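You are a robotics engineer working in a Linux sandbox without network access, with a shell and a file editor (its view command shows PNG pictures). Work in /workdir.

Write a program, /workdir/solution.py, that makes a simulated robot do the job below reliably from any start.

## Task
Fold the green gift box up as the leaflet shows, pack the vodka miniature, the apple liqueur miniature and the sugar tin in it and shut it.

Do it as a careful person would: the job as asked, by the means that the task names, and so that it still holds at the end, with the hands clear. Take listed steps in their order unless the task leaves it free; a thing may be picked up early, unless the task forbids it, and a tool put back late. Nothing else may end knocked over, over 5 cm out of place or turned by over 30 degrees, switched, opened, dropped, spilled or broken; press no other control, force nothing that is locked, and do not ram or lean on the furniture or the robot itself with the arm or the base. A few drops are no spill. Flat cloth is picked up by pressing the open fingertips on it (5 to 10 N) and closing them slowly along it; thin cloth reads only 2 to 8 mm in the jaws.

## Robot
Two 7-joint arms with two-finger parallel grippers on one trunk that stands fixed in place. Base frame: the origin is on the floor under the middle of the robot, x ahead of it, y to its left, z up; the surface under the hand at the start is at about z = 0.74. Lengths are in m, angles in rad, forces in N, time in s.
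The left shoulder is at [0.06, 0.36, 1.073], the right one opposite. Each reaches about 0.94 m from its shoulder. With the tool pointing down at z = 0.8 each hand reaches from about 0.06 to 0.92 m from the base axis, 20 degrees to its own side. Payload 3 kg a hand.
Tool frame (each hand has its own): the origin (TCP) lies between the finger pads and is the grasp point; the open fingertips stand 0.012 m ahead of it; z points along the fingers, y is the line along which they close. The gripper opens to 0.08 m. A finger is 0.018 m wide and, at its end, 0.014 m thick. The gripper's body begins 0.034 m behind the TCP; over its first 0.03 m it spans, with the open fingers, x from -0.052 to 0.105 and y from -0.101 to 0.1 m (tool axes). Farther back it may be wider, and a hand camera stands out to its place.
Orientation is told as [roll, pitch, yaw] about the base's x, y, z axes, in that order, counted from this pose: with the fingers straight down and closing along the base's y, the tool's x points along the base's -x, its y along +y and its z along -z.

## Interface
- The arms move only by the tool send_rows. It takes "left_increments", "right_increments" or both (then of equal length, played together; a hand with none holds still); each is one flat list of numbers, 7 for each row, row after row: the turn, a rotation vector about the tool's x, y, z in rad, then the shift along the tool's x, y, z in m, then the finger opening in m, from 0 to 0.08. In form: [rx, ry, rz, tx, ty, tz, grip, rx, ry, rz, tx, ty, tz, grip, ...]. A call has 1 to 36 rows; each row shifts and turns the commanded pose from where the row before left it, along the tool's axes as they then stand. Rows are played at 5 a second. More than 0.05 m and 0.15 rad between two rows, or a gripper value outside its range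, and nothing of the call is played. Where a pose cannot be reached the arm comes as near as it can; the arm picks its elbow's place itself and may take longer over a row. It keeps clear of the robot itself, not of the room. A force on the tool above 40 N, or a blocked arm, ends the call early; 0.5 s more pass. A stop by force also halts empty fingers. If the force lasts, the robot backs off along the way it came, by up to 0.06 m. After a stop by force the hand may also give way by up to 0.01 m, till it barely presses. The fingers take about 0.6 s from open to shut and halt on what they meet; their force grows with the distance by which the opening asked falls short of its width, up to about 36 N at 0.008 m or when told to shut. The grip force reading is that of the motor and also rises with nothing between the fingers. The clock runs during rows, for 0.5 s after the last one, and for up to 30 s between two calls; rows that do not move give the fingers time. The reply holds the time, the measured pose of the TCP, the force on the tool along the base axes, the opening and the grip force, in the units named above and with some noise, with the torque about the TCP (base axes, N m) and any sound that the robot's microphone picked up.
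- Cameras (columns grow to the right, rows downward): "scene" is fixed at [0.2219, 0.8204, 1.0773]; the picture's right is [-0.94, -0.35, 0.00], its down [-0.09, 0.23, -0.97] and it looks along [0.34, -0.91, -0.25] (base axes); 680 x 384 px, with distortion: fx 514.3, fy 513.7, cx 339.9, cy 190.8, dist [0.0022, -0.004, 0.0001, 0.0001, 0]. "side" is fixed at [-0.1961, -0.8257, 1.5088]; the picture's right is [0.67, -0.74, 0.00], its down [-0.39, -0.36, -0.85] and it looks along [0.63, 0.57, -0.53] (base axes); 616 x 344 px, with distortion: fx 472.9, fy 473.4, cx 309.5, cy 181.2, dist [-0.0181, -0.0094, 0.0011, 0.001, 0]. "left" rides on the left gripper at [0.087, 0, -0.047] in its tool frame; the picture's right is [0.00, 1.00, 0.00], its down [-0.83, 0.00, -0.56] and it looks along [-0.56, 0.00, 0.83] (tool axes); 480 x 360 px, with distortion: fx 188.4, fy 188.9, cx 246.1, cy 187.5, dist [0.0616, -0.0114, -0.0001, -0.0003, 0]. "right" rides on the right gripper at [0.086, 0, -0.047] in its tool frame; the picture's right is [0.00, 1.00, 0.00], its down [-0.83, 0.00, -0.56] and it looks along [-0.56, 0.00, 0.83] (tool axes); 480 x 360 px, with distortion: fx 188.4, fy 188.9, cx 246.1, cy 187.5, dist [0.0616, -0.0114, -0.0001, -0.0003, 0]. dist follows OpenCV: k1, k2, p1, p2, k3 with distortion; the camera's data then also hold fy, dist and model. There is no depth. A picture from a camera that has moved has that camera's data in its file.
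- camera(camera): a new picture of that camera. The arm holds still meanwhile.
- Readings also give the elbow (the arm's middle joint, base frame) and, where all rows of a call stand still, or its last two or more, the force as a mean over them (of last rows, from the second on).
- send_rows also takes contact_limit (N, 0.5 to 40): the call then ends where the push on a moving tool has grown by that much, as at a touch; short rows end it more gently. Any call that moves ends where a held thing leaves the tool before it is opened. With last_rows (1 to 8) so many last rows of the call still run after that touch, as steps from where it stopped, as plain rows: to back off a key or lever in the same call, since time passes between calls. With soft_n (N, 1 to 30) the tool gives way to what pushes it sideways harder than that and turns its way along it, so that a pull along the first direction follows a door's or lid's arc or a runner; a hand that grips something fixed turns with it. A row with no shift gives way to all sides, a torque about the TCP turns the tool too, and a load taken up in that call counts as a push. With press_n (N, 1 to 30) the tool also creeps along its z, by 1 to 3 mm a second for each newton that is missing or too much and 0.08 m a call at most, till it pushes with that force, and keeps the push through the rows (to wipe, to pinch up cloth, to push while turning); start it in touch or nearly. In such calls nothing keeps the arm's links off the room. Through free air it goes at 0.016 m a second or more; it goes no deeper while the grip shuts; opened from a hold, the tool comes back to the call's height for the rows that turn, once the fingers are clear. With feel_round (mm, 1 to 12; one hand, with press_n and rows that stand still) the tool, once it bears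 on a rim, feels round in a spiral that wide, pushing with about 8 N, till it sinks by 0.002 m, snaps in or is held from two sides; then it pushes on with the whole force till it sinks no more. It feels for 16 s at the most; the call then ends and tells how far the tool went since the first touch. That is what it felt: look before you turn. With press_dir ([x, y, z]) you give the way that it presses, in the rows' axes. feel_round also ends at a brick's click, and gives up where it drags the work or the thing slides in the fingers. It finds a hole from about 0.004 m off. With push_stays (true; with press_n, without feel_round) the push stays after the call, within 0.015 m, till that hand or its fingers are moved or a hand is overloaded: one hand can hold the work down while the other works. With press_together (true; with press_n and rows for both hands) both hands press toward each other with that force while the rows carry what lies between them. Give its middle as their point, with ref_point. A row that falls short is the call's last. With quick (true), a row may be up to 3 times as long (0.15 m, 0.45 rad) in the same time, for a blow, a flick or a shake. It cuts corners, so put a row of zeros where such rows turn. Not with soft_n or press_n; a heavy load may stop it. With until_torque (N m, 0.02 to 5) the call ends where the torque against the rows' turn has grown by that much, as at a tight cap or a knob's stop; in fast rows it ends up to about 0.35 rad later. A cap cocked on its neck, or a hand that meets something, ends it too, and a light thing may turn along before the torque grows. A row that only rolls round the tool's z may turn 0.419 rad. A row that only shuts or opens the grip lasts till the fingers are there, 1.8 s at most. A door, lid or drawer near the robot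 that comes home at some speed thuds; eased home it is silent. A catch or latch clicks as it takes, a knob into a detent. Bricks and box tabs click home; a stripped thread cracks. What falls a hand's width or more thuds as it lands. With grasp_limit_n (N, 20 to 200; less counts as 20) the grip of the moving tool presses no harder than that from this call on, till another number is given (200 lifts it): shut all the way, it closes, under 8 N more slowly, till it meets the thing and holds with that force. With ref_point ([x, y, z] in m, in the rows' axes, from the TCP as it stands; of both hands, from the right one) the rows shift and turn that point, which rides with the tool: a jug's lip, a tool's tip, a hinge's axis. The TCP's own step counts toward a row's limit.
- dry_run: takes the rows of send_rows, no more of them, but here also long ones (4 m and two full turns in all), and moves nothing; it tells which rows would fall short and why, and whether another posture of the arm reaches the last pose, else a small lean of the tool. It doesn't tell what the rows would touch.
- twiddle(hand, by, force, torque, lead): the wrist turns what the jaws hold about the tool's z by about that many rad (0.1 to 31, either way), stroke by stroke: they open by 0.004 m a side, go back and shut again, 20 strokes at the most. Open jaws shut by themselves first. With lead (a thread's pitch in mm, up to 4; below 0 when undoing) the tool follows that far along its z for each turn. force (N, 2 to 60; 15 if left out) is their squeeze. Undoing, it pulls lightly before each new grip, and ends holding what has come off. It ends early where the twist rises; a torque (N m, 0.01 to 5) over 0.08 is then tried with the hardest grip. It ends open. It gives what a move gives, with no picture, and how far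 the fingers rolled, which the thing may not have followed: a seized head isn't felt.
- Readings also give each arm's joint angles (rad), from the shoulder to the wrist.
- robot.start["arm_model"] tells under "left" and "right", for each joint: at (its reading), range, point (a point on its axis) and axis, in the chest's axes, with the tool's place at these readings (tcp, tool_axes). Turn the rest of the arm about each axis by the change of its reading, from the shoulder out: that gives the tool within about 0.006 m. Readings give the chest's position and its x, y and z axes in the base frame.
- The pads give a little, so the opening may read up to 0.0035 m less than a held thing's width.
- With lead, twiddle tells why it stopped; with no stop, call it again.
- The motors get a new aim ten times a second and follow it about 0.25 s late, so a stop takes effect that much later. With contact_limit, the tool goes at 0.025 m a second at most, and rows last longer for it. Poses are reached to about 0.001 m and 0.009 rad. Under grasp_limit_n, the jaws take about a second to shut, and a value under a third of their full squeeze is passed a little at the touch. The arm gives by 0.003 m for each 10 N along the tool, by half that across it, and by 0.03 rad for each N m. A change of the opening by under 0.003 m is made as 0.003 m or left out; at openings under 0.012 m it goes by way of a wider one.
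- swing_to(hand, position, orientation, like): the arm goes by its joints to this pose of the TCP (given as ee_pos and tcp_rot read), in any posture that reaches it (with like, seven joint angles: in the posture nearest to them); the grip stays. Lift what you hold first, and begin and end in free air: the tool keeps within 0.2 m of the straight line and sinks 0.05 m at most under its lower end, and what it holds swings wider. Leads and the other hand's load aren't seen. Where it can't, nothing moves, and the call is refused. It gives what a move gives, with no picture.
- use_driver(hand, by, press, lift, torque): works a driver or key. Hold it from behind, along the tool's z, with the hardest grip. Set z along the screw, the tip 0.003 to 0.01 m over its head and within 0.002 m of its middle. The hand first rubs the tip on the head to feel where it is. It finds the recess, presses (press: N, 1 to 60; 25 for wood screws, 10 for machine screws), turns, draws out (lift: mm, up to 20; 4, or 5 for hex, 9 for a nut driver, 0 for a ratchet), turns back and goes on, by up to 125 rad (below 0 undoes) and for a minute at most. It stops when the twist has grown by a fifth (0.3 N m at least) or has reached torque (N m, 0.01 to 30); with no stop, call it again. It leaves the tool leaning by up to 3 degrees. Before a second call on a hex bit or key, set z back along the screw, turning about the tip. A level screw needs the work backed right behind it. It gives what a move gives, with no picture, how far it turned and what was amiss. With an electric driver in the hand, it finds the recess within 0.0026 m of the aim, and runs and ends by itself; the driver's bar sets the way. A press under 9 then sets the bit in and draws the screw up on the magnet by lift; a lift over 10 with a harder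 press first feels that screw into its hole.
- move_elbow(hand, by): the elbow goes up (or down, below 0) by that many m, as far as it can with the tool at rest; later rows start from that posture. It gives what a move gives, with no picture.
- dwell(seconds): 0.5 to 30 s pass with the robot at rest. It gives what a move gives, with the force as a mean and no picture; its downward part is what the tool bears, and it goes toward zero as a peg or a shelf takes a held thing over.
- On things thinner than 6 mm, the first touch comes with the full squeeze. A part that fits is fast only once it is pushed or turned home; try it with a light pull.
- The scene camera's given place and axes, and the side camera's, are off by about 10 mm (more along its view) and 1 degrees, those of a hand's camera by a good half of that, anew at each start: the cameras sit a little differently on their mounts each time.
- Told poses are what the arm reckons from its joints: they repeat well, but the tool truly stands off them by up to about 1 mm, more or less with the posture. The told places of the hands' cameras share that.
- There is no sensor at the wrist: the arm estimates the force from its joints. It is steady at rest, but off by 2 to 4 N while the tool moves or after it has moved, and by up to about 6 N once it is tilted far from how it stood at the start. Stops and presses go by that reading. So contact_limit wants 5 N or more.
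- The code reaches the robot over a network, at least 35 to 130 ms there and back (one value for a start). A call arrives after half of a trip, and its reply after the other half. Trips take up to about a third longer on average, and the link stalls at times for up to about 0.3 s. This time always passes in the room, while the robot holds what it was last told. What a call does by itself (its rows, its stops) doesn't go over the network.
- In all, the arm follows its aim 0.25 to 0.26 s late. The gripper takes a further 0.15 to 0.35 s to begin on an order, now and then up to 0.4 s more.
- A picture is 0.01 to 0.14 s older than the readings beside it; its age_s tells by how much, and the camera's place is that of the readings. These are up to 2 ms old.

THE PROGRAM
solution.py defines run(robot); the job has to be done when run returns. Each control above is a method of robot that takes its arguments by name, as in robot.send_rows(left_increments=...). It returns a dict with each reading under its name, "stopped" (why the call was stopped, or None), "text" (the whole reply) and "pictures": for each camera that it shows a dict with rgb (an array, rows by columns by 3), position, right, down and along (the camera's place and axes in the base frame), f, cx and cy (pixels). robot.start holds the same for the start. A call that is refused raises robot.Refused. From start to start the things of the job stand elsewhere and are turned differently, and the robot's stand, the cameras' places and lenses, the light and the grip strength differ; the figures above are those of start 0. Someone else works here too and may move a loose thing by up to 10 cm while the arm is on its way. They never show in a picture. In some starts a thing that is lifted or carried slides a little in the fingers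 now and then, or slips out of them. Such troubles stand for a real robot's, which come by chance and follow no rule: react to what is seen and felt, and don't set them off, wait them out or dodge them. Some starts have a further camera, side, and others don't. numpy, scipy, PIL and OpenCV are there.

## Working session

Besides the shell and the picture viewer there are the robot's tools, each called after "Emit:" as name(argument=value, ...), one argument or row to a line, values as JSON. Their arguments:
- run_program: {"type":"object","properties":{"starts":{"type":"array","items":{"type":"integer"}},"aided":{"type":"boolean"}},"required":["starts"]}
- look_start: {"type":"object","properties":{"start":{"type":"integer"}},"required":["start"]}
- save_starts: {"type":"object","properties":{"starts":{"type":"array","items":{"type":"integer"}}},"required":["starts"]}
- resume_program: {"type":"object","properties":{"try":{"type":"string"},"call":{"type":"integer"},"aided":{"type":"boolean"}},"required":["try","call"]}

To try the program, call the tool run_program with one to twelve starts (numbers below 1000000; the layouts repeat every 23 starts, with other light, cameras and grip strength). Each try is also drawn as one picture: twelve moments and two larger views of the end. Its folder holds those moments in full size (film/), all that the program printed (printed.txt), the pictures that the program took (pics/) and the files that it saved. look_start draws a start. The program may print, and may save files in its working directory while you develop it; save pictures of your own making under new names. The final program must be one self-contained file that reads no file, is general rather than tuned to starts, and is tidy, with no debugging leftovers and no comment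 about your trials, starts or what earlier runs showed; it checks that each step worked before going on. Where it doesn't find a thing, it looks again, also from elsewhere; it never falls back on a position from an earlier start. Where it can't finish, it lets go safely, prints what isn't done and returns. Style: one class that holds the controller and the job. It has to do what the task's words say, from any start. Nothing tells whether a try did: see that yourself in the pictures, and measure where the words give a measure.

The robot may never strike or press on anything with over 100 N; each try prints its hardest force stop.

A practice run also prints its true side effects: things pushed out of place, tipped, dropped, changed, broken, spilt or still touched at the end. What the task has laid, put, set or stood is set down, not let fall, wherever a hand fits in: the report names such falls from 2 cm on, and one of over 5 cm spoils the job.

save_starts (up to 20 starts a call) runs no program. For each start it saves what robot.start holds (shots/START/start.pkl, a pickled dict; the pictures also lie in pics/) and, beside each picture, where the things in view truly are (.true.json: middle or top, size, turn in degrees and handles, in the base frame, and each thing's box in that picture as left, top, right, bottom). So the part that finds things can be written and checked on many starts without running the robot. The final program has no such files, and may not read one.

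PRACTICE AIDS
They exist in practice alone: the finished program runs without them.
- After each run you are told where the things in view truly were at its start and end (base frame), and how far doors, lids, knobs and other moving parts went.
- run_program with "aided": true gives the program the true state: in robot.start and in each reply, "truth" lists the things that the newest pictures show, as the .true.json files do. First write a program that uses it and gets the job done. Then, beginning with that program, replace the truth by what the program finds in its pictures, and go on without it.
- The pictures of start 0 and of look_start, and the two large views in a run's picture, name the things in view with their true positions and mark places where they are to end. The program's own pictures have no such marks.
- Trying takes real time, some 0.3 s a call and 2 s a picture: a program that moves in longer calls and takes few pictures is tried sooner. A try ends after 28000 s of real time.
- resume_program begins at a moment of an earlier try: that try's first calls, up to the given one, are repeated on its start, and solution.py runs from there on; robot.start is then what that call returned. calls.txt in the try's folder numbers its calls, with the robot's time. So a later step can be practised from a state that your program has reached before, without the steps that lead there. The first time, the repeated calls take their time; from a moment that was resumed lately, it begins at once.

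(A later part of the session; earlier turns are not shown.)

View /workdir/runs/087_start235/film.png

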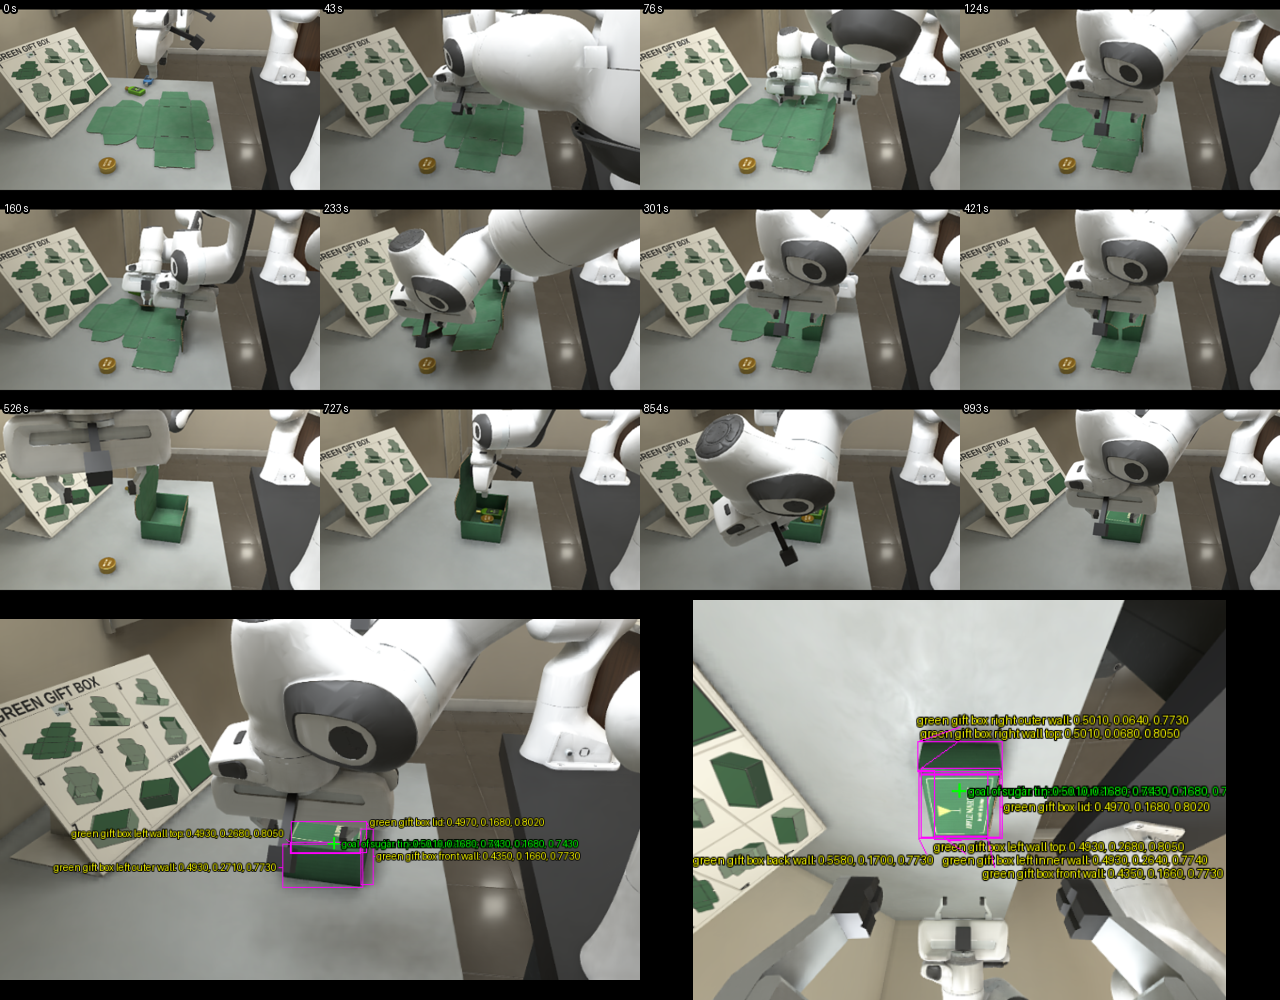

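View /workdir/v/m.png

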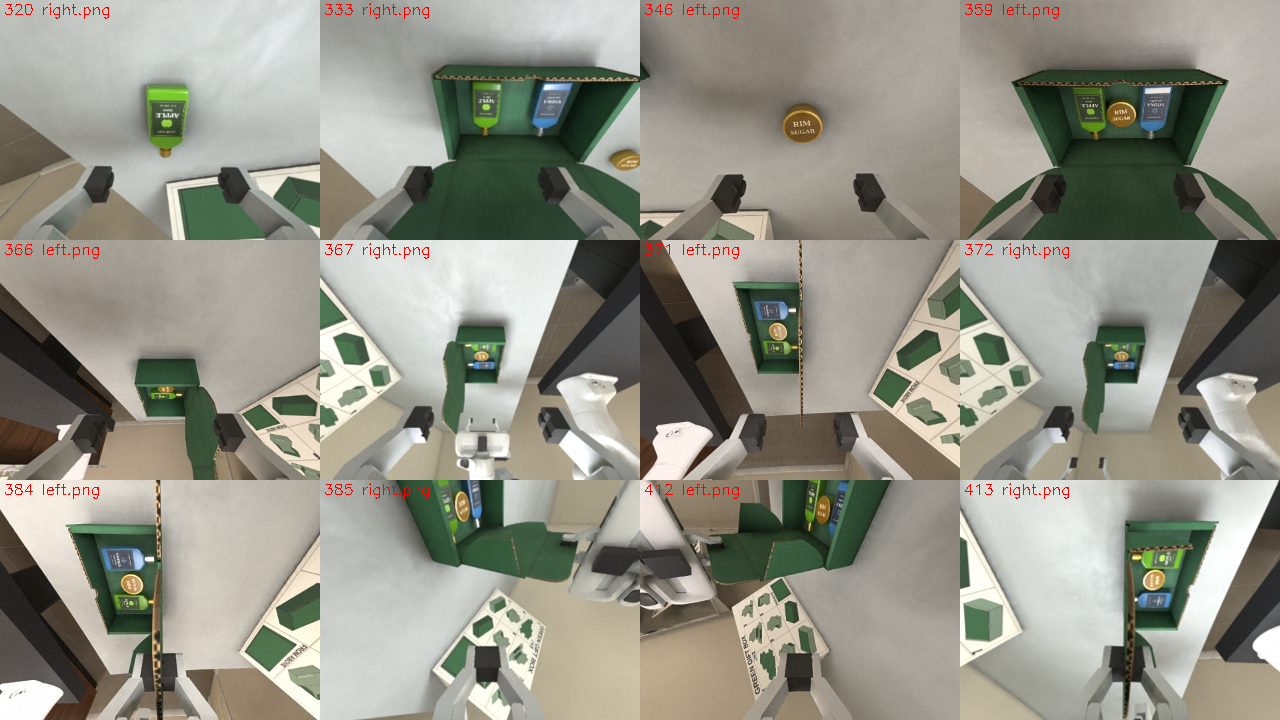

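```bash
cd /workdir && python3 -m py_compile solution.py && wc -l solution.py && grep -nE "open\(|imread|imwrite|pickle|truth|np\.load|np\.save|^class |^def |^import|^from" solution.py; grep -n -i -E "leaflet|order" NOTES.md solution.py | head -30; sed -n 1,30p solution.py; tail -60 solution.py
```

```text
1491 solution.py
6:import re
7:from collections import namedtuple
8:from contextlib import suppress
9:from functools import partial
10:from itertools import product
12:import numpy as np
13:import cv2
14:from scipy.spatial import cKDTree
15:from scipy.spatial.transform import Rotation
25:def turn(axis, degrees):
29:def rx(degrees):
33:def ry(degrees):
37:def rz(degrees):
41:def pose(place, axes=np.eye(3), point=(0, 0, 0)):
49:def hinge(point, axes):
53:def shift(x=0.0, y=0.0, z=0.0):
57:def on_table(x, y, yaw):
61:def yaw_of(T):
65:def raised(T, z):
69:def moved(T, points):
73:def inverse(T):
77:def twist(A, B):
81:def apart(A, B, radius=0.0):
86:def blend(A, B, s):
90:def polar(degrees):
94:def wrap(degrees):
98:def steps(a, b, size):
102:def at_height(points, z):
106:def hand_of(side):
110:def outward(side, lean=0.0):
121:def both(half):
125:def across(half):
129:def cut_blank():
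157:def panel_poses(shape):
165:def placed(shape):
169:def sides_of(outline):
179:def within(panel, points, margin=0.0):
184:def rim_points():
202:def eye_of(view, shape):
208:def project(view, eye, points):
215:def sample(image, pixels):
219:def in_frame(view, pixels, margin=4):
223:def hand_parts(width):
232:def behind_hands(view, eye, points):
244:def crossing(panel, P, eye, points):
252:def edges_in(view, shape):
281:def find_edges(view, pixel, normal, backed, reach):
301:def fit(views, guess, doubt, reaches=(10, 7, 5, 3, 2, 2)):
328:def make_view(name, picture, hands):
337:def climb(score, starts, strides, rounds=5):
350:def silhouette(size, polygons):
357:def is_green(view):
361:def ground(view, eye, z=0.0):
373:def blocks(mask):
377:def outlines_of(shape):
381:def search(views, shape, outlines, masks, xs, yaws, penalty=1.0):
396:def search_box(views, shape, yaws=range(-270, 90, 30)):
401:def calibrate(views, shape):
407:def track(views, shape, loose, changed):
432:def find_table(views, shape):
454:def on_top(table, points):
459:def table_colour(views, shape, table):
469:def tinted(view, white, hues, saturation):
477:def find_leaflet(views, shape, whites):
488:def prism(outline, low, high):
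506:def glare_in(view, white, colour):
512:def fit_gift(gift, views, shape, whites, posed, starts, strides):
536:def find_gift(gift, views, shape, table, whites, z=0.0):
562:def gaps(places, points):
570:def along_route(route):
574:def plan_route(start, table, leaflet, gifts):
610:def clearance(T, width, points):
615:def eased(hand, T):
622:def inward_yaw(hand, T):
626:def strain(hand, T):
635:def watching(side):
639:def corner(side, x, y, z):
644:def front_grip(side, x, z=51.5):
648:def front_edge(side, x, angle, radius, below):
654:def ear_grip(wall, ear, lean, out=0.0):
659:def astride(side, lean, z=37.0):
664:def on_inner_wall(wall, top, along):
670:def grips_on(name, leaning):
681:def rows_between(A, B):
685:class Trouble(Exception):
689:class GiftBox:
1490:def run(robot):
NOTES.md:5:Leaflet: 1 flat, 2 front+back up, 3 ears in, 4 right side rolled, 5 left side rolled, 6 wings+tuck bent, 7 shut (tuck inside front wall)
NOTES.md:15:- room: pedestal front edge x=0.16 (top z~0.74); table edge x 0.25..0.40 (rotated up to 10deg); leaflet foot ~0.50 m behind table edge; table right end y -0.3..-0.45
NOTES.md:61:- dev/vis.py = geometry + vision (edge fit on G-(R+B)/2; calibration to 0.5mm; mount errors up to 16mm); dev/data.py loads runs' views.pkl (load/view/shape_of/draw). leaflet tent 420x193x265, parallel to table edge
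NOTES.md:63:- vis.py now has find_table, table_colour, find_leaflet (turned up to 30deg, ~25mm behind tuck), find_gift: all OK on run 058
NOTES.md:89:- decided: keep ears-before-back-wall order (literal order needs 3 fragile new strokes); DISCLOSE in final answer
solution.py:216:    return cv2.remap(image, pixels.astype(np.float32), None, cv2.INTER_LINEAR, borderMode=cv2.BORDER_REPLICATE)
solution.py:477:def find_leaflet(views, shape, whites):
solution.py:478:    """The leaflet's frame, from its nine green drawings: the origin in the middle of its front foot, x toward its back."""
solution.py:574:def plan_route(start, table, leaflet, gifts):
solution.py:576:    room = np.r_[STAND, moved(leaflet, TENT_FOOT)]
solution.py:698:        self.table = self.leaflet = None
solution.py:913:        self.leaflet = find_leaflet(views[:4], self.shape, self.whites)
solution.py:948:        route, in_the_way = plan_route(self.hub(), self.table, self.leaflet, self.gifts)
solution.py:1228:        obstacles = np.concatenate([self.card(), moved(self.leaflet, TENT), *others])
solution.py:1300:                  for points, least in ((keep_off, distance), (moved(self.leaflet, TENT), 120), (others, 115))]
"""Folds the green gift box, packs the three gifts in it and shuts it.

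The blank is followed as a model of hinged panels that is fitted to the pictures of the two hand cameras.
Lengths are in mm and angles in degrees, except in the calls to the robot.
"""
import re
from collections import namedtuple
from contextlib import suppress
from functools import partial
from itertools import product

import numpy as np
import cv2
from scipy.spatial import cKDTree
from scipy.spatial.transform import Rotation

HANDS = ('left', 'right')
SIDES = (-1, 1)
TABLE = 740.0
DOWN = np.diag([-1.0, 1.0, -1.0])


# ---------------------------------------------------------------------- poses

def turn(axis, degrees):
    return cv2.Rodrigues(np.radians(degrees) * np.asarray(axis, float))[0]


def rx(degrees):
    return turn((1, 0, 0), degrees)
        self.shape.update({'lid': 40, 'tuck': 62})
        handover = ((2, 26, 73), (5, 16, 76), (8, 6, 80), (11, -1, 80))
        self.move('right', *[self.on_lid(entered + more, tilt, width) for more, tilt, width in handover],
                  jaws=[width for *_, width in handover], speed=120)
        self.move('right', *[self.on_lid(a, -1, 80) for a in steps(entered + 11, entered + 22, 4)], speed=40)
        self.wait(5)
        self.play({'right': [shift(z=50) @ self.aim['right']]})
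        self.leave_wall()

    def shut_lid(self):
        self.watch('lid', 'tuck')
        if self.angle('lid') < 66:
            if self.angle('lid') > 20:
                self.open_lid()
            self.crease('tuck', 42, 60, self.overbend_tuck, ['lid'])
            self.tuck_in()
            self.shape.update({'back': 91, 'lid': 89, 'tuck': 90})
            self.watch('lid', 'tuck')
        if self.angle('lid') < 66:
            raise Trouble('the tuck flap did not go in')
        self.move('right', shift(z=70) @ self.on_lid(80, 6, 0, 92), self.on_lid(self.angle('lid') - 6, 6, 0, 92), jaws=0)
        self.move('right', self.on_lid(182.5 - self.angle('back'), 6, 0, 92), speed=20)
        self.wait(5)
        self.play({'right': [shift(z=120) @ self.aim['right']]})
        self.wait(5)
        self.watch('lid')
        if self.angle('back') + self.angle('lid') < 175:
            raise Trouble('the lid does not stay shut')

    # ------------------------------------------------------------------ the job

    def agenda(self):
        return [('find the things', self.survey), ('lay the blank out', self.lay_out), ('raise the front wall', self.raise_front),
                *[(f'fold the {hand_of(side)} ears in', partial(self.fold_ears, side)) for side in (1, -1)],
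                ('raise the back and close the right side', partial(self.close_side, 'right', self.roll_right_side)),
                ('close the left side', partial(self.close_side, 'left', self.roll_left_side)),
                *[(f'pack the {name}', partial(self.pack, name)) for name in GIFTS],
                *[(f'bend the {hand_of(side)} wing', partial(self.fold_wing, side)) for side in (1, -1)], ('shut the lid', self.shut_lid)]

    def attempt(self, what, step):
        self.clicks = self.setbacks = 0
        while self.setbacks < 6:
            try:
                step()
                return True
            except (Trouble, ValueError, cv2.error) as trouble:
                print(f'Could not {what}: {trouble}')
                self.setbacks += 1
                self.back_off()
        return False

    def run(self):
        todo = self.agenda()
        while todo and self.attempt(*todo[0]):
            todo.pop(0)
        print('Not done: ' + '; '.join(what for what, _ in todo) if todo else 'The box is folded, packed and shut.')


def run(robot):
    GiftBox(robot).run()
```

View /workdir/start0/pics/000_side.png

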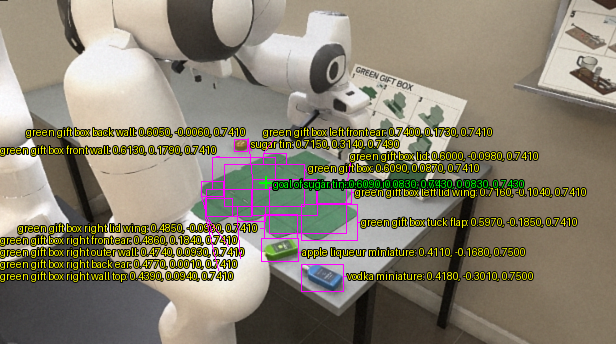

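```bash
cd /workdir && sed -n 100,182p solution.py; echo ......; sed -n 605,905p solution.py
```

```text
def at_height(points, z):
    return np.c_[points, np.broadcast_to(z, len(points))]


def hand_of(side):
    return 'right' if side > 0 else 'left'


def outward(side, lean=0.0):
    """Jaws across the box, camera and lean toward this side."""
    return ry(side * lean) @ rz(90 + 90 * side) @ DOWN


ALONG = rz(90) @ DOWN


# ---------------------------------------------------------------------- the blank
# Its frame: the origin under the middle of the floor panel, x to the right, y toward the lid. The card is 3 mm thick.

def both(half):
    return half + [(-x, y) for x, y in half[::-1]]


def across(half):
    return [(x, -y) for x, y in half] + half[::-1]


def cut_blank():
    """Each panel's parent, a point on its crease, the crease's axis and its outline, counter-clockwise."""
    ear = [(100, 65.4), (154, 65.4), (157.5, 69), (157.5, 107), (132, 120.7), (100, 122.6)]
    wing = [(92, 128), (100, 128.8), (110, 133.3), (119, 139.9), (128.7, 150.6), (136.6, 161.6), (146.4, 178.5), (146.4, 218.7), (92, 238.1)]
    panels = {'base': (None, (0, 0), (1, 0), both([(103.4, -61.6), (103.4, 61.6)])),
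              'front': ('base', (0, -61.6), (-1, 0), both([(100, -124.4), (100, -61.6)])),
              'back': ('base', (0, 61.6), (1, 0), both([(100, 61.6), (100, 124.6)])),
              'lid': ('back', (0, 124.6), (1, 0), both([(92, 124.6), (92, 243.9)])),
              'tuck': ('lid', (0, 243.9), (1, 0), both([(88.3, 243.9), (88.3, 282), (86, 289), (81.5, 294.5), (75, 298.7), (67, 300.5)]))}
    for side in (1, -1):
        name = hand_of(side) + ' '
        for part, parent, crease, outline in (
                ('back ear', 'back', 100, ear),
                ('front ear', 'front', 100, [(x, -y) for x, y in ear[::-1]]),
                ('wall', 'base', 103.4, across([(103.4, 63.3), (166.3, 63.3)])),
                ('top', name + 'wall', 166.3, across([(166.3, 59.2), (173.1, 59.2)])),
                ('inner', name + 'top', 173.1, across([(173.1, 59.2), (234.2, 55.9)])),
                ('wing', 'lid', 92, wing)):
            panels[name + part] = (parent, (side * crease, 0), (0, -side), [(side * x, y) for x, y in outline[::side]])
    return panels


PANELS = cut_blank()
NAMES = list(PANELS)
PLACE = ('x', 'y', 'yaw')
MOUNTS = {h: [f'{h} camera {i}' for i in range(6)] for h in HANDS}


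def panel_poses(shape):
    """Where each panel's flat coordinates lie in the box's frame, with the creases at these angles."""
    poses = {}
    for name, (parent, point, axis, _) in PANELS.items():
        poses[name] = poses[parent] @ hinge((*point, 1.5), turn((*axis, 0), shape.get(name, 0))) if parent else np.eye(4)
    return poses


def placed(shape):
    return on_table(*(shape[k] for k in PLACE)) @ np.array(list(panel_poses(shape).values()))


def sides_of(outline):
    """The corners of a convex outline, its sides and their outward normals."""
    corners = np.array(outline, float)
    sides = np.roll(corners, -1, axis=0) - corners
    return corners, sides, sides[:, ::-1] * (1, -1) / np.linalg.norm(sides, axis=1)[:, None]


BOUNDS = [(normals.T, (corners * normals).sum(1)) for corners, _, normals in (sides_of(p[3]) for p in PANELS.values())]


def within(panel, points, margin=0.0):
    normals, offsets = BOUNDS[panel]
    return (points @ normals - offsets < margin).all(-1)

......
    start = np.r_[start[:2], goal[2] + wrap(start[2] - goal[2])]
    route = min([np.array([start, goal])] + [np.array([start, (*p, start[2]), (*p, goal[2]), goal]) for p in pivots if p[1] < 260], key=effort)
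    return route, in_the_way(along_route(route))


def clearance(T, width, points):
    local = moved(inverse(T), points)
    return min(np.maximum(low - local, local - high).max(1).min() for low, high in hand_parts(width))


def eased(hand, T):
    """This pose, leaning away from the shoulder about the fingertips if the wrist would come too near it."""
    x, y, z = moved(T, (0, 0, -207)) - SHOULDERS[hand]
    lean = np.clip(296 - np.hypot(x, y), 0, 50) / 3.5 if -115 < z < 110 else 0
    return hinge(moved(T, (0, 0, 12)), turn((-y, x, 0) / np.hypot(x, y), lean)) @ T if lean > 1 else T


def inward_yaw(hand, T):
    return yaw_of(T @ pose((0, 0, 0), DOWN)) * (1 if hand == 'right' else -1)


def strain(hand, T):
    """How far this pose lies outside what the arm reaches with ease, in mm and degrees."""
    x, y, z = moved(T, (0, 0, -207)) - SHOULDERS[hand]
    yaw = inward_yaw(hand, T)
    return max(305 - np.hypot(x, y), np.hypot(np.hypot(x, y) - 88, z) - 700, -60 - yaw, yaw - 170, 0)


# ---------------------------------------------------------------------- hand poses, in the box's frame unless said otherwise

def watching(side):
    return pose((side * 225, -10, 170), outward(side, 18))


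def corner(side, x, y, z):
    """The shut fingers, leaning outward, with the inner edge of their tips at this place."""
    return pose((side * x, y, z), outward(side, 25), (-9, 0, 12))


def front_grip(side, x, z=51.5):
    return pose((side * x, -61.6, z), outward(side))


def front_edge(side, x, angle, radius, below):
    """Jaws 44 mm apart, with the back of one fingertip this far below the front wall's middle plane."""
    c, s = polar(angle)
    return pose((side * x, -61.6 - radius * c - below * s, 1.5 + radius * s - below * c), outward(side), (0, -side * 36, 12))


def ear_grip(wall, ear, lean, out=0.0):
    grip = pose((-100, 97.6, 43.5), rx(-lean) @ ALONG, (0, 0, out))
    return hinge((0, 61.6, 1.5), rx(wall)) @ hinge((-100, 0, 1.5), ry(ear - 90)) @ grip


def astride(side, lean, z=37.0):
    """The jaws on both faces of a rolled side."""
    return pose((side * 98.5, 0, z), ry(side * lean) @ ALONG)


def on_inner_wall(wall, top, along):
    """A point on the outside of the inner wall, with the outer wall and both top creases at these angles."""
    inner = polar(wall + 2 * top)
    return (103.4, 1.5) + 62.9 * polar(wall) + 6.8 * polar(wall + top) + along * inner + 1.5 * np.array([inner[1], -inner[0]])


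def grips_on(name, leaning):
    """The grips on a gift in its own frame, each with its lowest fingertip corner just off the table or higher."""
    leans = product((0, -13, 13), (0, -20, 20)) if leaning else [(0, 0)]
    grips = [grip @ pose((0, 0, 0), rx(roll) @ ry(pitch)) for roll, pitch in leans for grip in GIFTS[name].form.grips]
    return [raised(grip, np.abs(grip[2, :3]) @ (9, 46, 13)) for grip in grips]


KEPT = 0.6  # the share of a fold that a crease keeps once it has been held for some seconds
LOOKOUTS = ((420, 230, 380, 14), (470, 190, 340, 0), (560, 320, 340, 20), (440, 420, 340, 25))


def rows_between(A, B):
    return max(apart(A, B) / 45, np.linalg.norm(twist(A, B)) / 0.135)


class Trouble(Exception):
    pass


class GiftBox:
    def __init__(self, robot):
        self.robot = robot
        self.state = dict(robot.start)
        self.aim = {h: self.measured(h) for h in HANDS}
        self.jaws = {h: 80.0 for h in HANDS}
        self.holding = {}
        self.clicks = self.setbacks = 0
        self.shape, self.loose = {}, []
        self.table = self.leaflet = None
        self.whites, self.gifts = {}, {}

    @property
    def box(self):
        return on_table(*(self.shape[k] for k in PLACE))

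    # ------------------------------------------------------------------ control

    def call(self, control, **args):
        try:
            reply = getattr(self.robot, control)(**args)
        except self.robot.Refused as refusal:
            raise Trouble(str(refusal))
        self.state.update(reply)
        self.clicks += reply.get('text', '').count('click')
        return reply

    def measured(self, hand):
        axes = Rotation.from_euler('xyz', self.state[hand + '_tcp_rot']).as_matrix() @ DOWN
        return pose(np.array(self.state[hand + '_ee_pos']) * 1e3, axes)

    def width(self, hand):
        return self.state[hand + '_grip_width'] * 1e3

    def local(self, hand):
        return inverse(self.box) @ self.aim[hand]

    def play(self, ways, jaws=None, speed=200.0, **options):
        """Takes the hands through their poses (base frame) together, easing in and out."""
        count = max(len(way) for way in ways.values())
        ways = {h: [self.aim[h]] + way + way[-1:] * (count - len(way)) for h, way in ways.items()}
        widths = {h: np.broadcast_to((jaws or {}).get(h, self.jaws[h]), count) for h in ways}
        length = [max(rows_between(w[i], w[i + 1]) for w in ways.values()) for i in range(count)]
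        rows = []
        for i in range(count):
            before, after, marks = sum(length[:i]), sum(length[i + 1:]), [0.0]
            while len(marks) == 1 or marks[-1] < length[i] - 1e-9:
                starting = np.sqrt(0.44 * (before + marks[-1])) + 0.16
                ending = max(np.sqrt(0.44 * (length[i] - marks[-1] + after)) - 0.22, 0.06)
                marks.append(marks[-1] + min(speed / 225, 1.0, starting, ending))
            rows += [{h: (eased(h, blend(w[i], w[i + 1], m / marks[-1])), widths[h][i]) for h, w in ways.items()} for m in marks[1:]]
        while rows:
            rows = rows[self.send(rows[:36], **options):]

    def send(self, rows, **options):
        """Plays one call's rows and returns how many of them are done. A row on the way may fall short, the last one hardly."""
        args = {h + '_increments': [] for h in rows[0]}
        for row in rows:
            for h, (T, width) in row.items():
                T = blend(self.aim[h], T, 1.1 / max(rows_between(self.aim[h], T), 1.1))
                step = self.aim[h][:3, :3].T @ (T[:3, 3] - self.aim[h][:3, 3])
                args[h + '_increments'] += [float(v) for v in (*twist(self.aim[h], T), *step / 1e3, width / 1e3)]
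                self.aim[h], self.jaws[h] = T, width
        reply = self.call('send_rows', **args, **options)
        why, short = reply['stopped'], re.search(r'out of reach.*?row (\d+)', reply['text'])
        for h in HANDS:  # an arm that stays further off its aim than its load explains goes on from where it is
            if why or short or apart(self.measured(h), self.aim[h], 100) > 5 + 0.7 * np.linalg.norm(self.state[h + '_ft_force']):
                self.aim[h] = self.measured(h)
        if why:
            brushed = re.search(r'row (\d+) \((\w+) hand\).*left the tool', why)
            if not brushed or brushed[2] in self.holding:
                raise Trouble(why)
            return max(int(brushed[1]) - 1, 1)
        if short and int(short[1]) < len(rows):
            return int(short[1])
        if any(apart(self.measured(h), T) > 15 for h, (T, _) in rows[-1].items()):
            raise Trouble('a pose was out of reach')
        return len(rows)

    def move(self, hand, *way, jaws=None, speed=200.0):
        """Takes one hand through poses given in the box's frame."""
        self.play({hand: [self.box @ T for T in way] or [self.aim[hand]]}, {} if jaws is None else {hand: jaws}, speed)

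    def swing(self, hand, T):
        """Goes to a pose in free air. The elbow turns away from the other arm, or up if the hand is to lie flat.
        A large change of posture is made in stages, so that the hand keeps to the straight line."""
        start, joints = self.aim[hand], np.array(self.state[hand + '_joint angles'])
        elbow_out = (-0.8, 1.1, 1.15, 2.3, -1.35, 0.65, 0.9 - np.radians(inward_yaw(hand, T)))
        change = (elbow_out if T[2, 2] < -0.6 else (-1.5, 0.3, 1.4, 2.5, 1.1, 0.8, -1.0)) - joints
        for share in (1 / 3, 2 / 3, 1) if abs(change[4]) > 1.6 else (1,):
            via = eased(hand, blend(start, T, share))
            rpy = Rotation.from_matrix(via[:3, :3] @ DOWN).as_euler('xyz')
            try:
                reply = self.call('swing_to', hand=hand, position=(via[:3, 3] / 1e3).tolist(), orientation=rpy.tolist(),
                                  like=(joints + share * change).tolist())
            except Trouble:
                return self.play({hand: [T]})
            if reply['stopped']:
                raise Trouble(reply['stopped'])
            self.aim[hand] = via

    def fly(self, hand, T):
        """Rises above everything on the table and swings to a pose up there."""
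        if self.aim[hand][2, 3] < TABLE + 320:
            self.play({hand: [raised(self.aim[hand], TABLE + 330)]})
        self.swing(hand, raised(T, TABLE + 330))

    def come_in(self, side, T, jaws=None):
        """Steps aside from the box, turns the hand there and comes back from that side to a pose in free air."""
        hand, here, aside = hand_of(side), self.local(hand_of(side)), (side * 290, np.clip(T[1, 3], -10, 80))
        self.move(hand, raised(here, 150), pose((side * 290, np.clip(here[1, 3], -10, 80), max(here[2, 3], 170)), here[:3, :3]))
        self.swing(hand, self.box @ pose((*aside, max(T[2, 3], 170)), T[:3, :3]))
        self.move(hand, raised(T, 150), T, jaws=jaws)

    def pinch(self, hand, name, thickness=3.0):
        self.move(hand, jaws=0)
        self.holding[hand] = name
        self.check_grip(hand, thickness)

    def check_grip(self, hand, thickness):
        if abs(self.width(hand) - thickness) > 1.5 + thickness / 10:
            raise Trouble(f'the {self.holding[hand]} is not between the fingers')

    def touch_down(self, hand, T):
        """Goes slowly to a pose, or as far as the first touch."""
        with suppress(Trouble):
            self.play({hand: [T]}, speed=25, contact_limit=12.0)

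    def let_go(self, hand, width=30.0, rise=0.0):
        self.holding.pop(hand, None)
        self.play({hand: [self.aim[hand]]}, {hand: width})
        if rise:
            self.play({hand: [shift(z=rise) @ self.aim[hand]]})

    def wait(self, seconds):
        why = self.call('dwell', seconds=float(seconds))['stopped']
        if why:
            raise Trouble(why)

    def back_off(self):
        """Sets down what the hands carry, lets go of everything and draws them out of the work."""
        self.aim = {h: self.measured(h) for h in HANDS}
        for hand in HANDS[::-1]:
            if self.holding.get(hand) in GIFTS and self.width(hand) > 15:
                self.touch_down(hand, shift(z=TABLE + 15 - self.aim[hand][2, 3]) @ self.aim[hand])
            with suppress(Trouble):
                if self.width(hand) > self.jaws[hand] + 1 or hand in self.holding:
                    self.let_go(hand, min(self.width(hand) + 20, 80))
                if self.aim[hand][2, 3] < TABLE + 260:
                    out = self.aim[hand] @ shift(z=-60)
                    self.play({hand: [out, raised(out, TABLE + 150)]}, speed=120)

    # ------------------------------------------------------------------ looking

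    def views(self, *hands):
        pictures = {h: self.call('camera', camera=h)['pictures'][h] for h in hands or HANDS}
        return [make_view(h, picture, {g: (self.measured(g), self.width(g)) for g in HANDS}) for h, picture in pictures.items()]

    def overview(self, number=0):
        """Looks at the whole table with both hands, from another place after each setback."""
        x, y, z, lean = LOOKOUTS[(number + self.setbacks) % len(LOOKOUTS)]
        for side in sorted(SIDES, key=lambda side: -side * self.aim[hand_of(side)][1, 3]):
            self.fly(hand_of(side), pose((x, -side * y, TABLE + z), ry(lean) @ DOWN))
        if min(self.jaws.values()) < 80:
            self.play({h: [self.aim[h]] for h in HANDS}, dict.fromkeys(HANDS, 80))
        return self.views()

    def look(self, *changed, views=None):
        """Brings the box's place and creases up to date. Returns how far the box has moved."""
        self.loose += [name for name in changed if name not in self.loose]
        result, before = track(views or self.views(), self.shape, self.loose, changed), self.box
        if result.share < 0.4:
            raise Trouble('the box is not clearly seen')
        self.shape = result.shape
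        return apart(before, self.box, 100)

    def angle(self, name):
        return self.shape.get(name, 0.0)

    def panel(self, name, **angles):
        """A panel's pose in the box's frame, with some creases at other angles than they have now."""
        return panel_poses({**self.shape, **angles})[name]

    def hover(self, poses, jaws=None):
        """Brings the hands to poses near the box, and follows it if it is no longer where it was."""
        for _ in range(3):
            self.play({h: [self.box @ T] for h, T in poses.items()}, jaws)
            if self.look() < 12:
                return
        raise Trouble('the box does not stay in its place')

    def watch(self, *changed):
        for side in SIDES:
            if hand_of(side) not in self.holding:
                self.come_in(side, shift(z=110 if side > 0 and 'lid' in changed else 0) @ watching(side), jaws=80)
        try:
            self.look(*changed)
        except Trouble:
            self.look(*changed, views=self.overview())
            raise

    def spot(self, name, views, z=0.0):
        found = find_gift(GIFTS[name], views, self.shape, self.table, self.whites, z)
        if found is not None:
            self.gifts[name] = found
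        return found is not None

    def seek(self, name):
        if not any(self.spot(name, self.overview(number)) for number in range(len(LOOKOUTS))):
            raise Trouble(f'the {name} is nowhere to be seen')

    def survey(self):
        """Finds everything on the table, and calibrates both hand cameras on the flat blank."""
        views = self.overview() + self.overview(1)
        shape = search_box(views, {})
        hub = (placed(shape)[0] @ HUB)[:3, 3]
        for x, y, z, yaw, lean in ((-70, 150, 150, 0, 0), (0, 190, 130, 90, 15), (0, 110, 70, 90, 0)):
```

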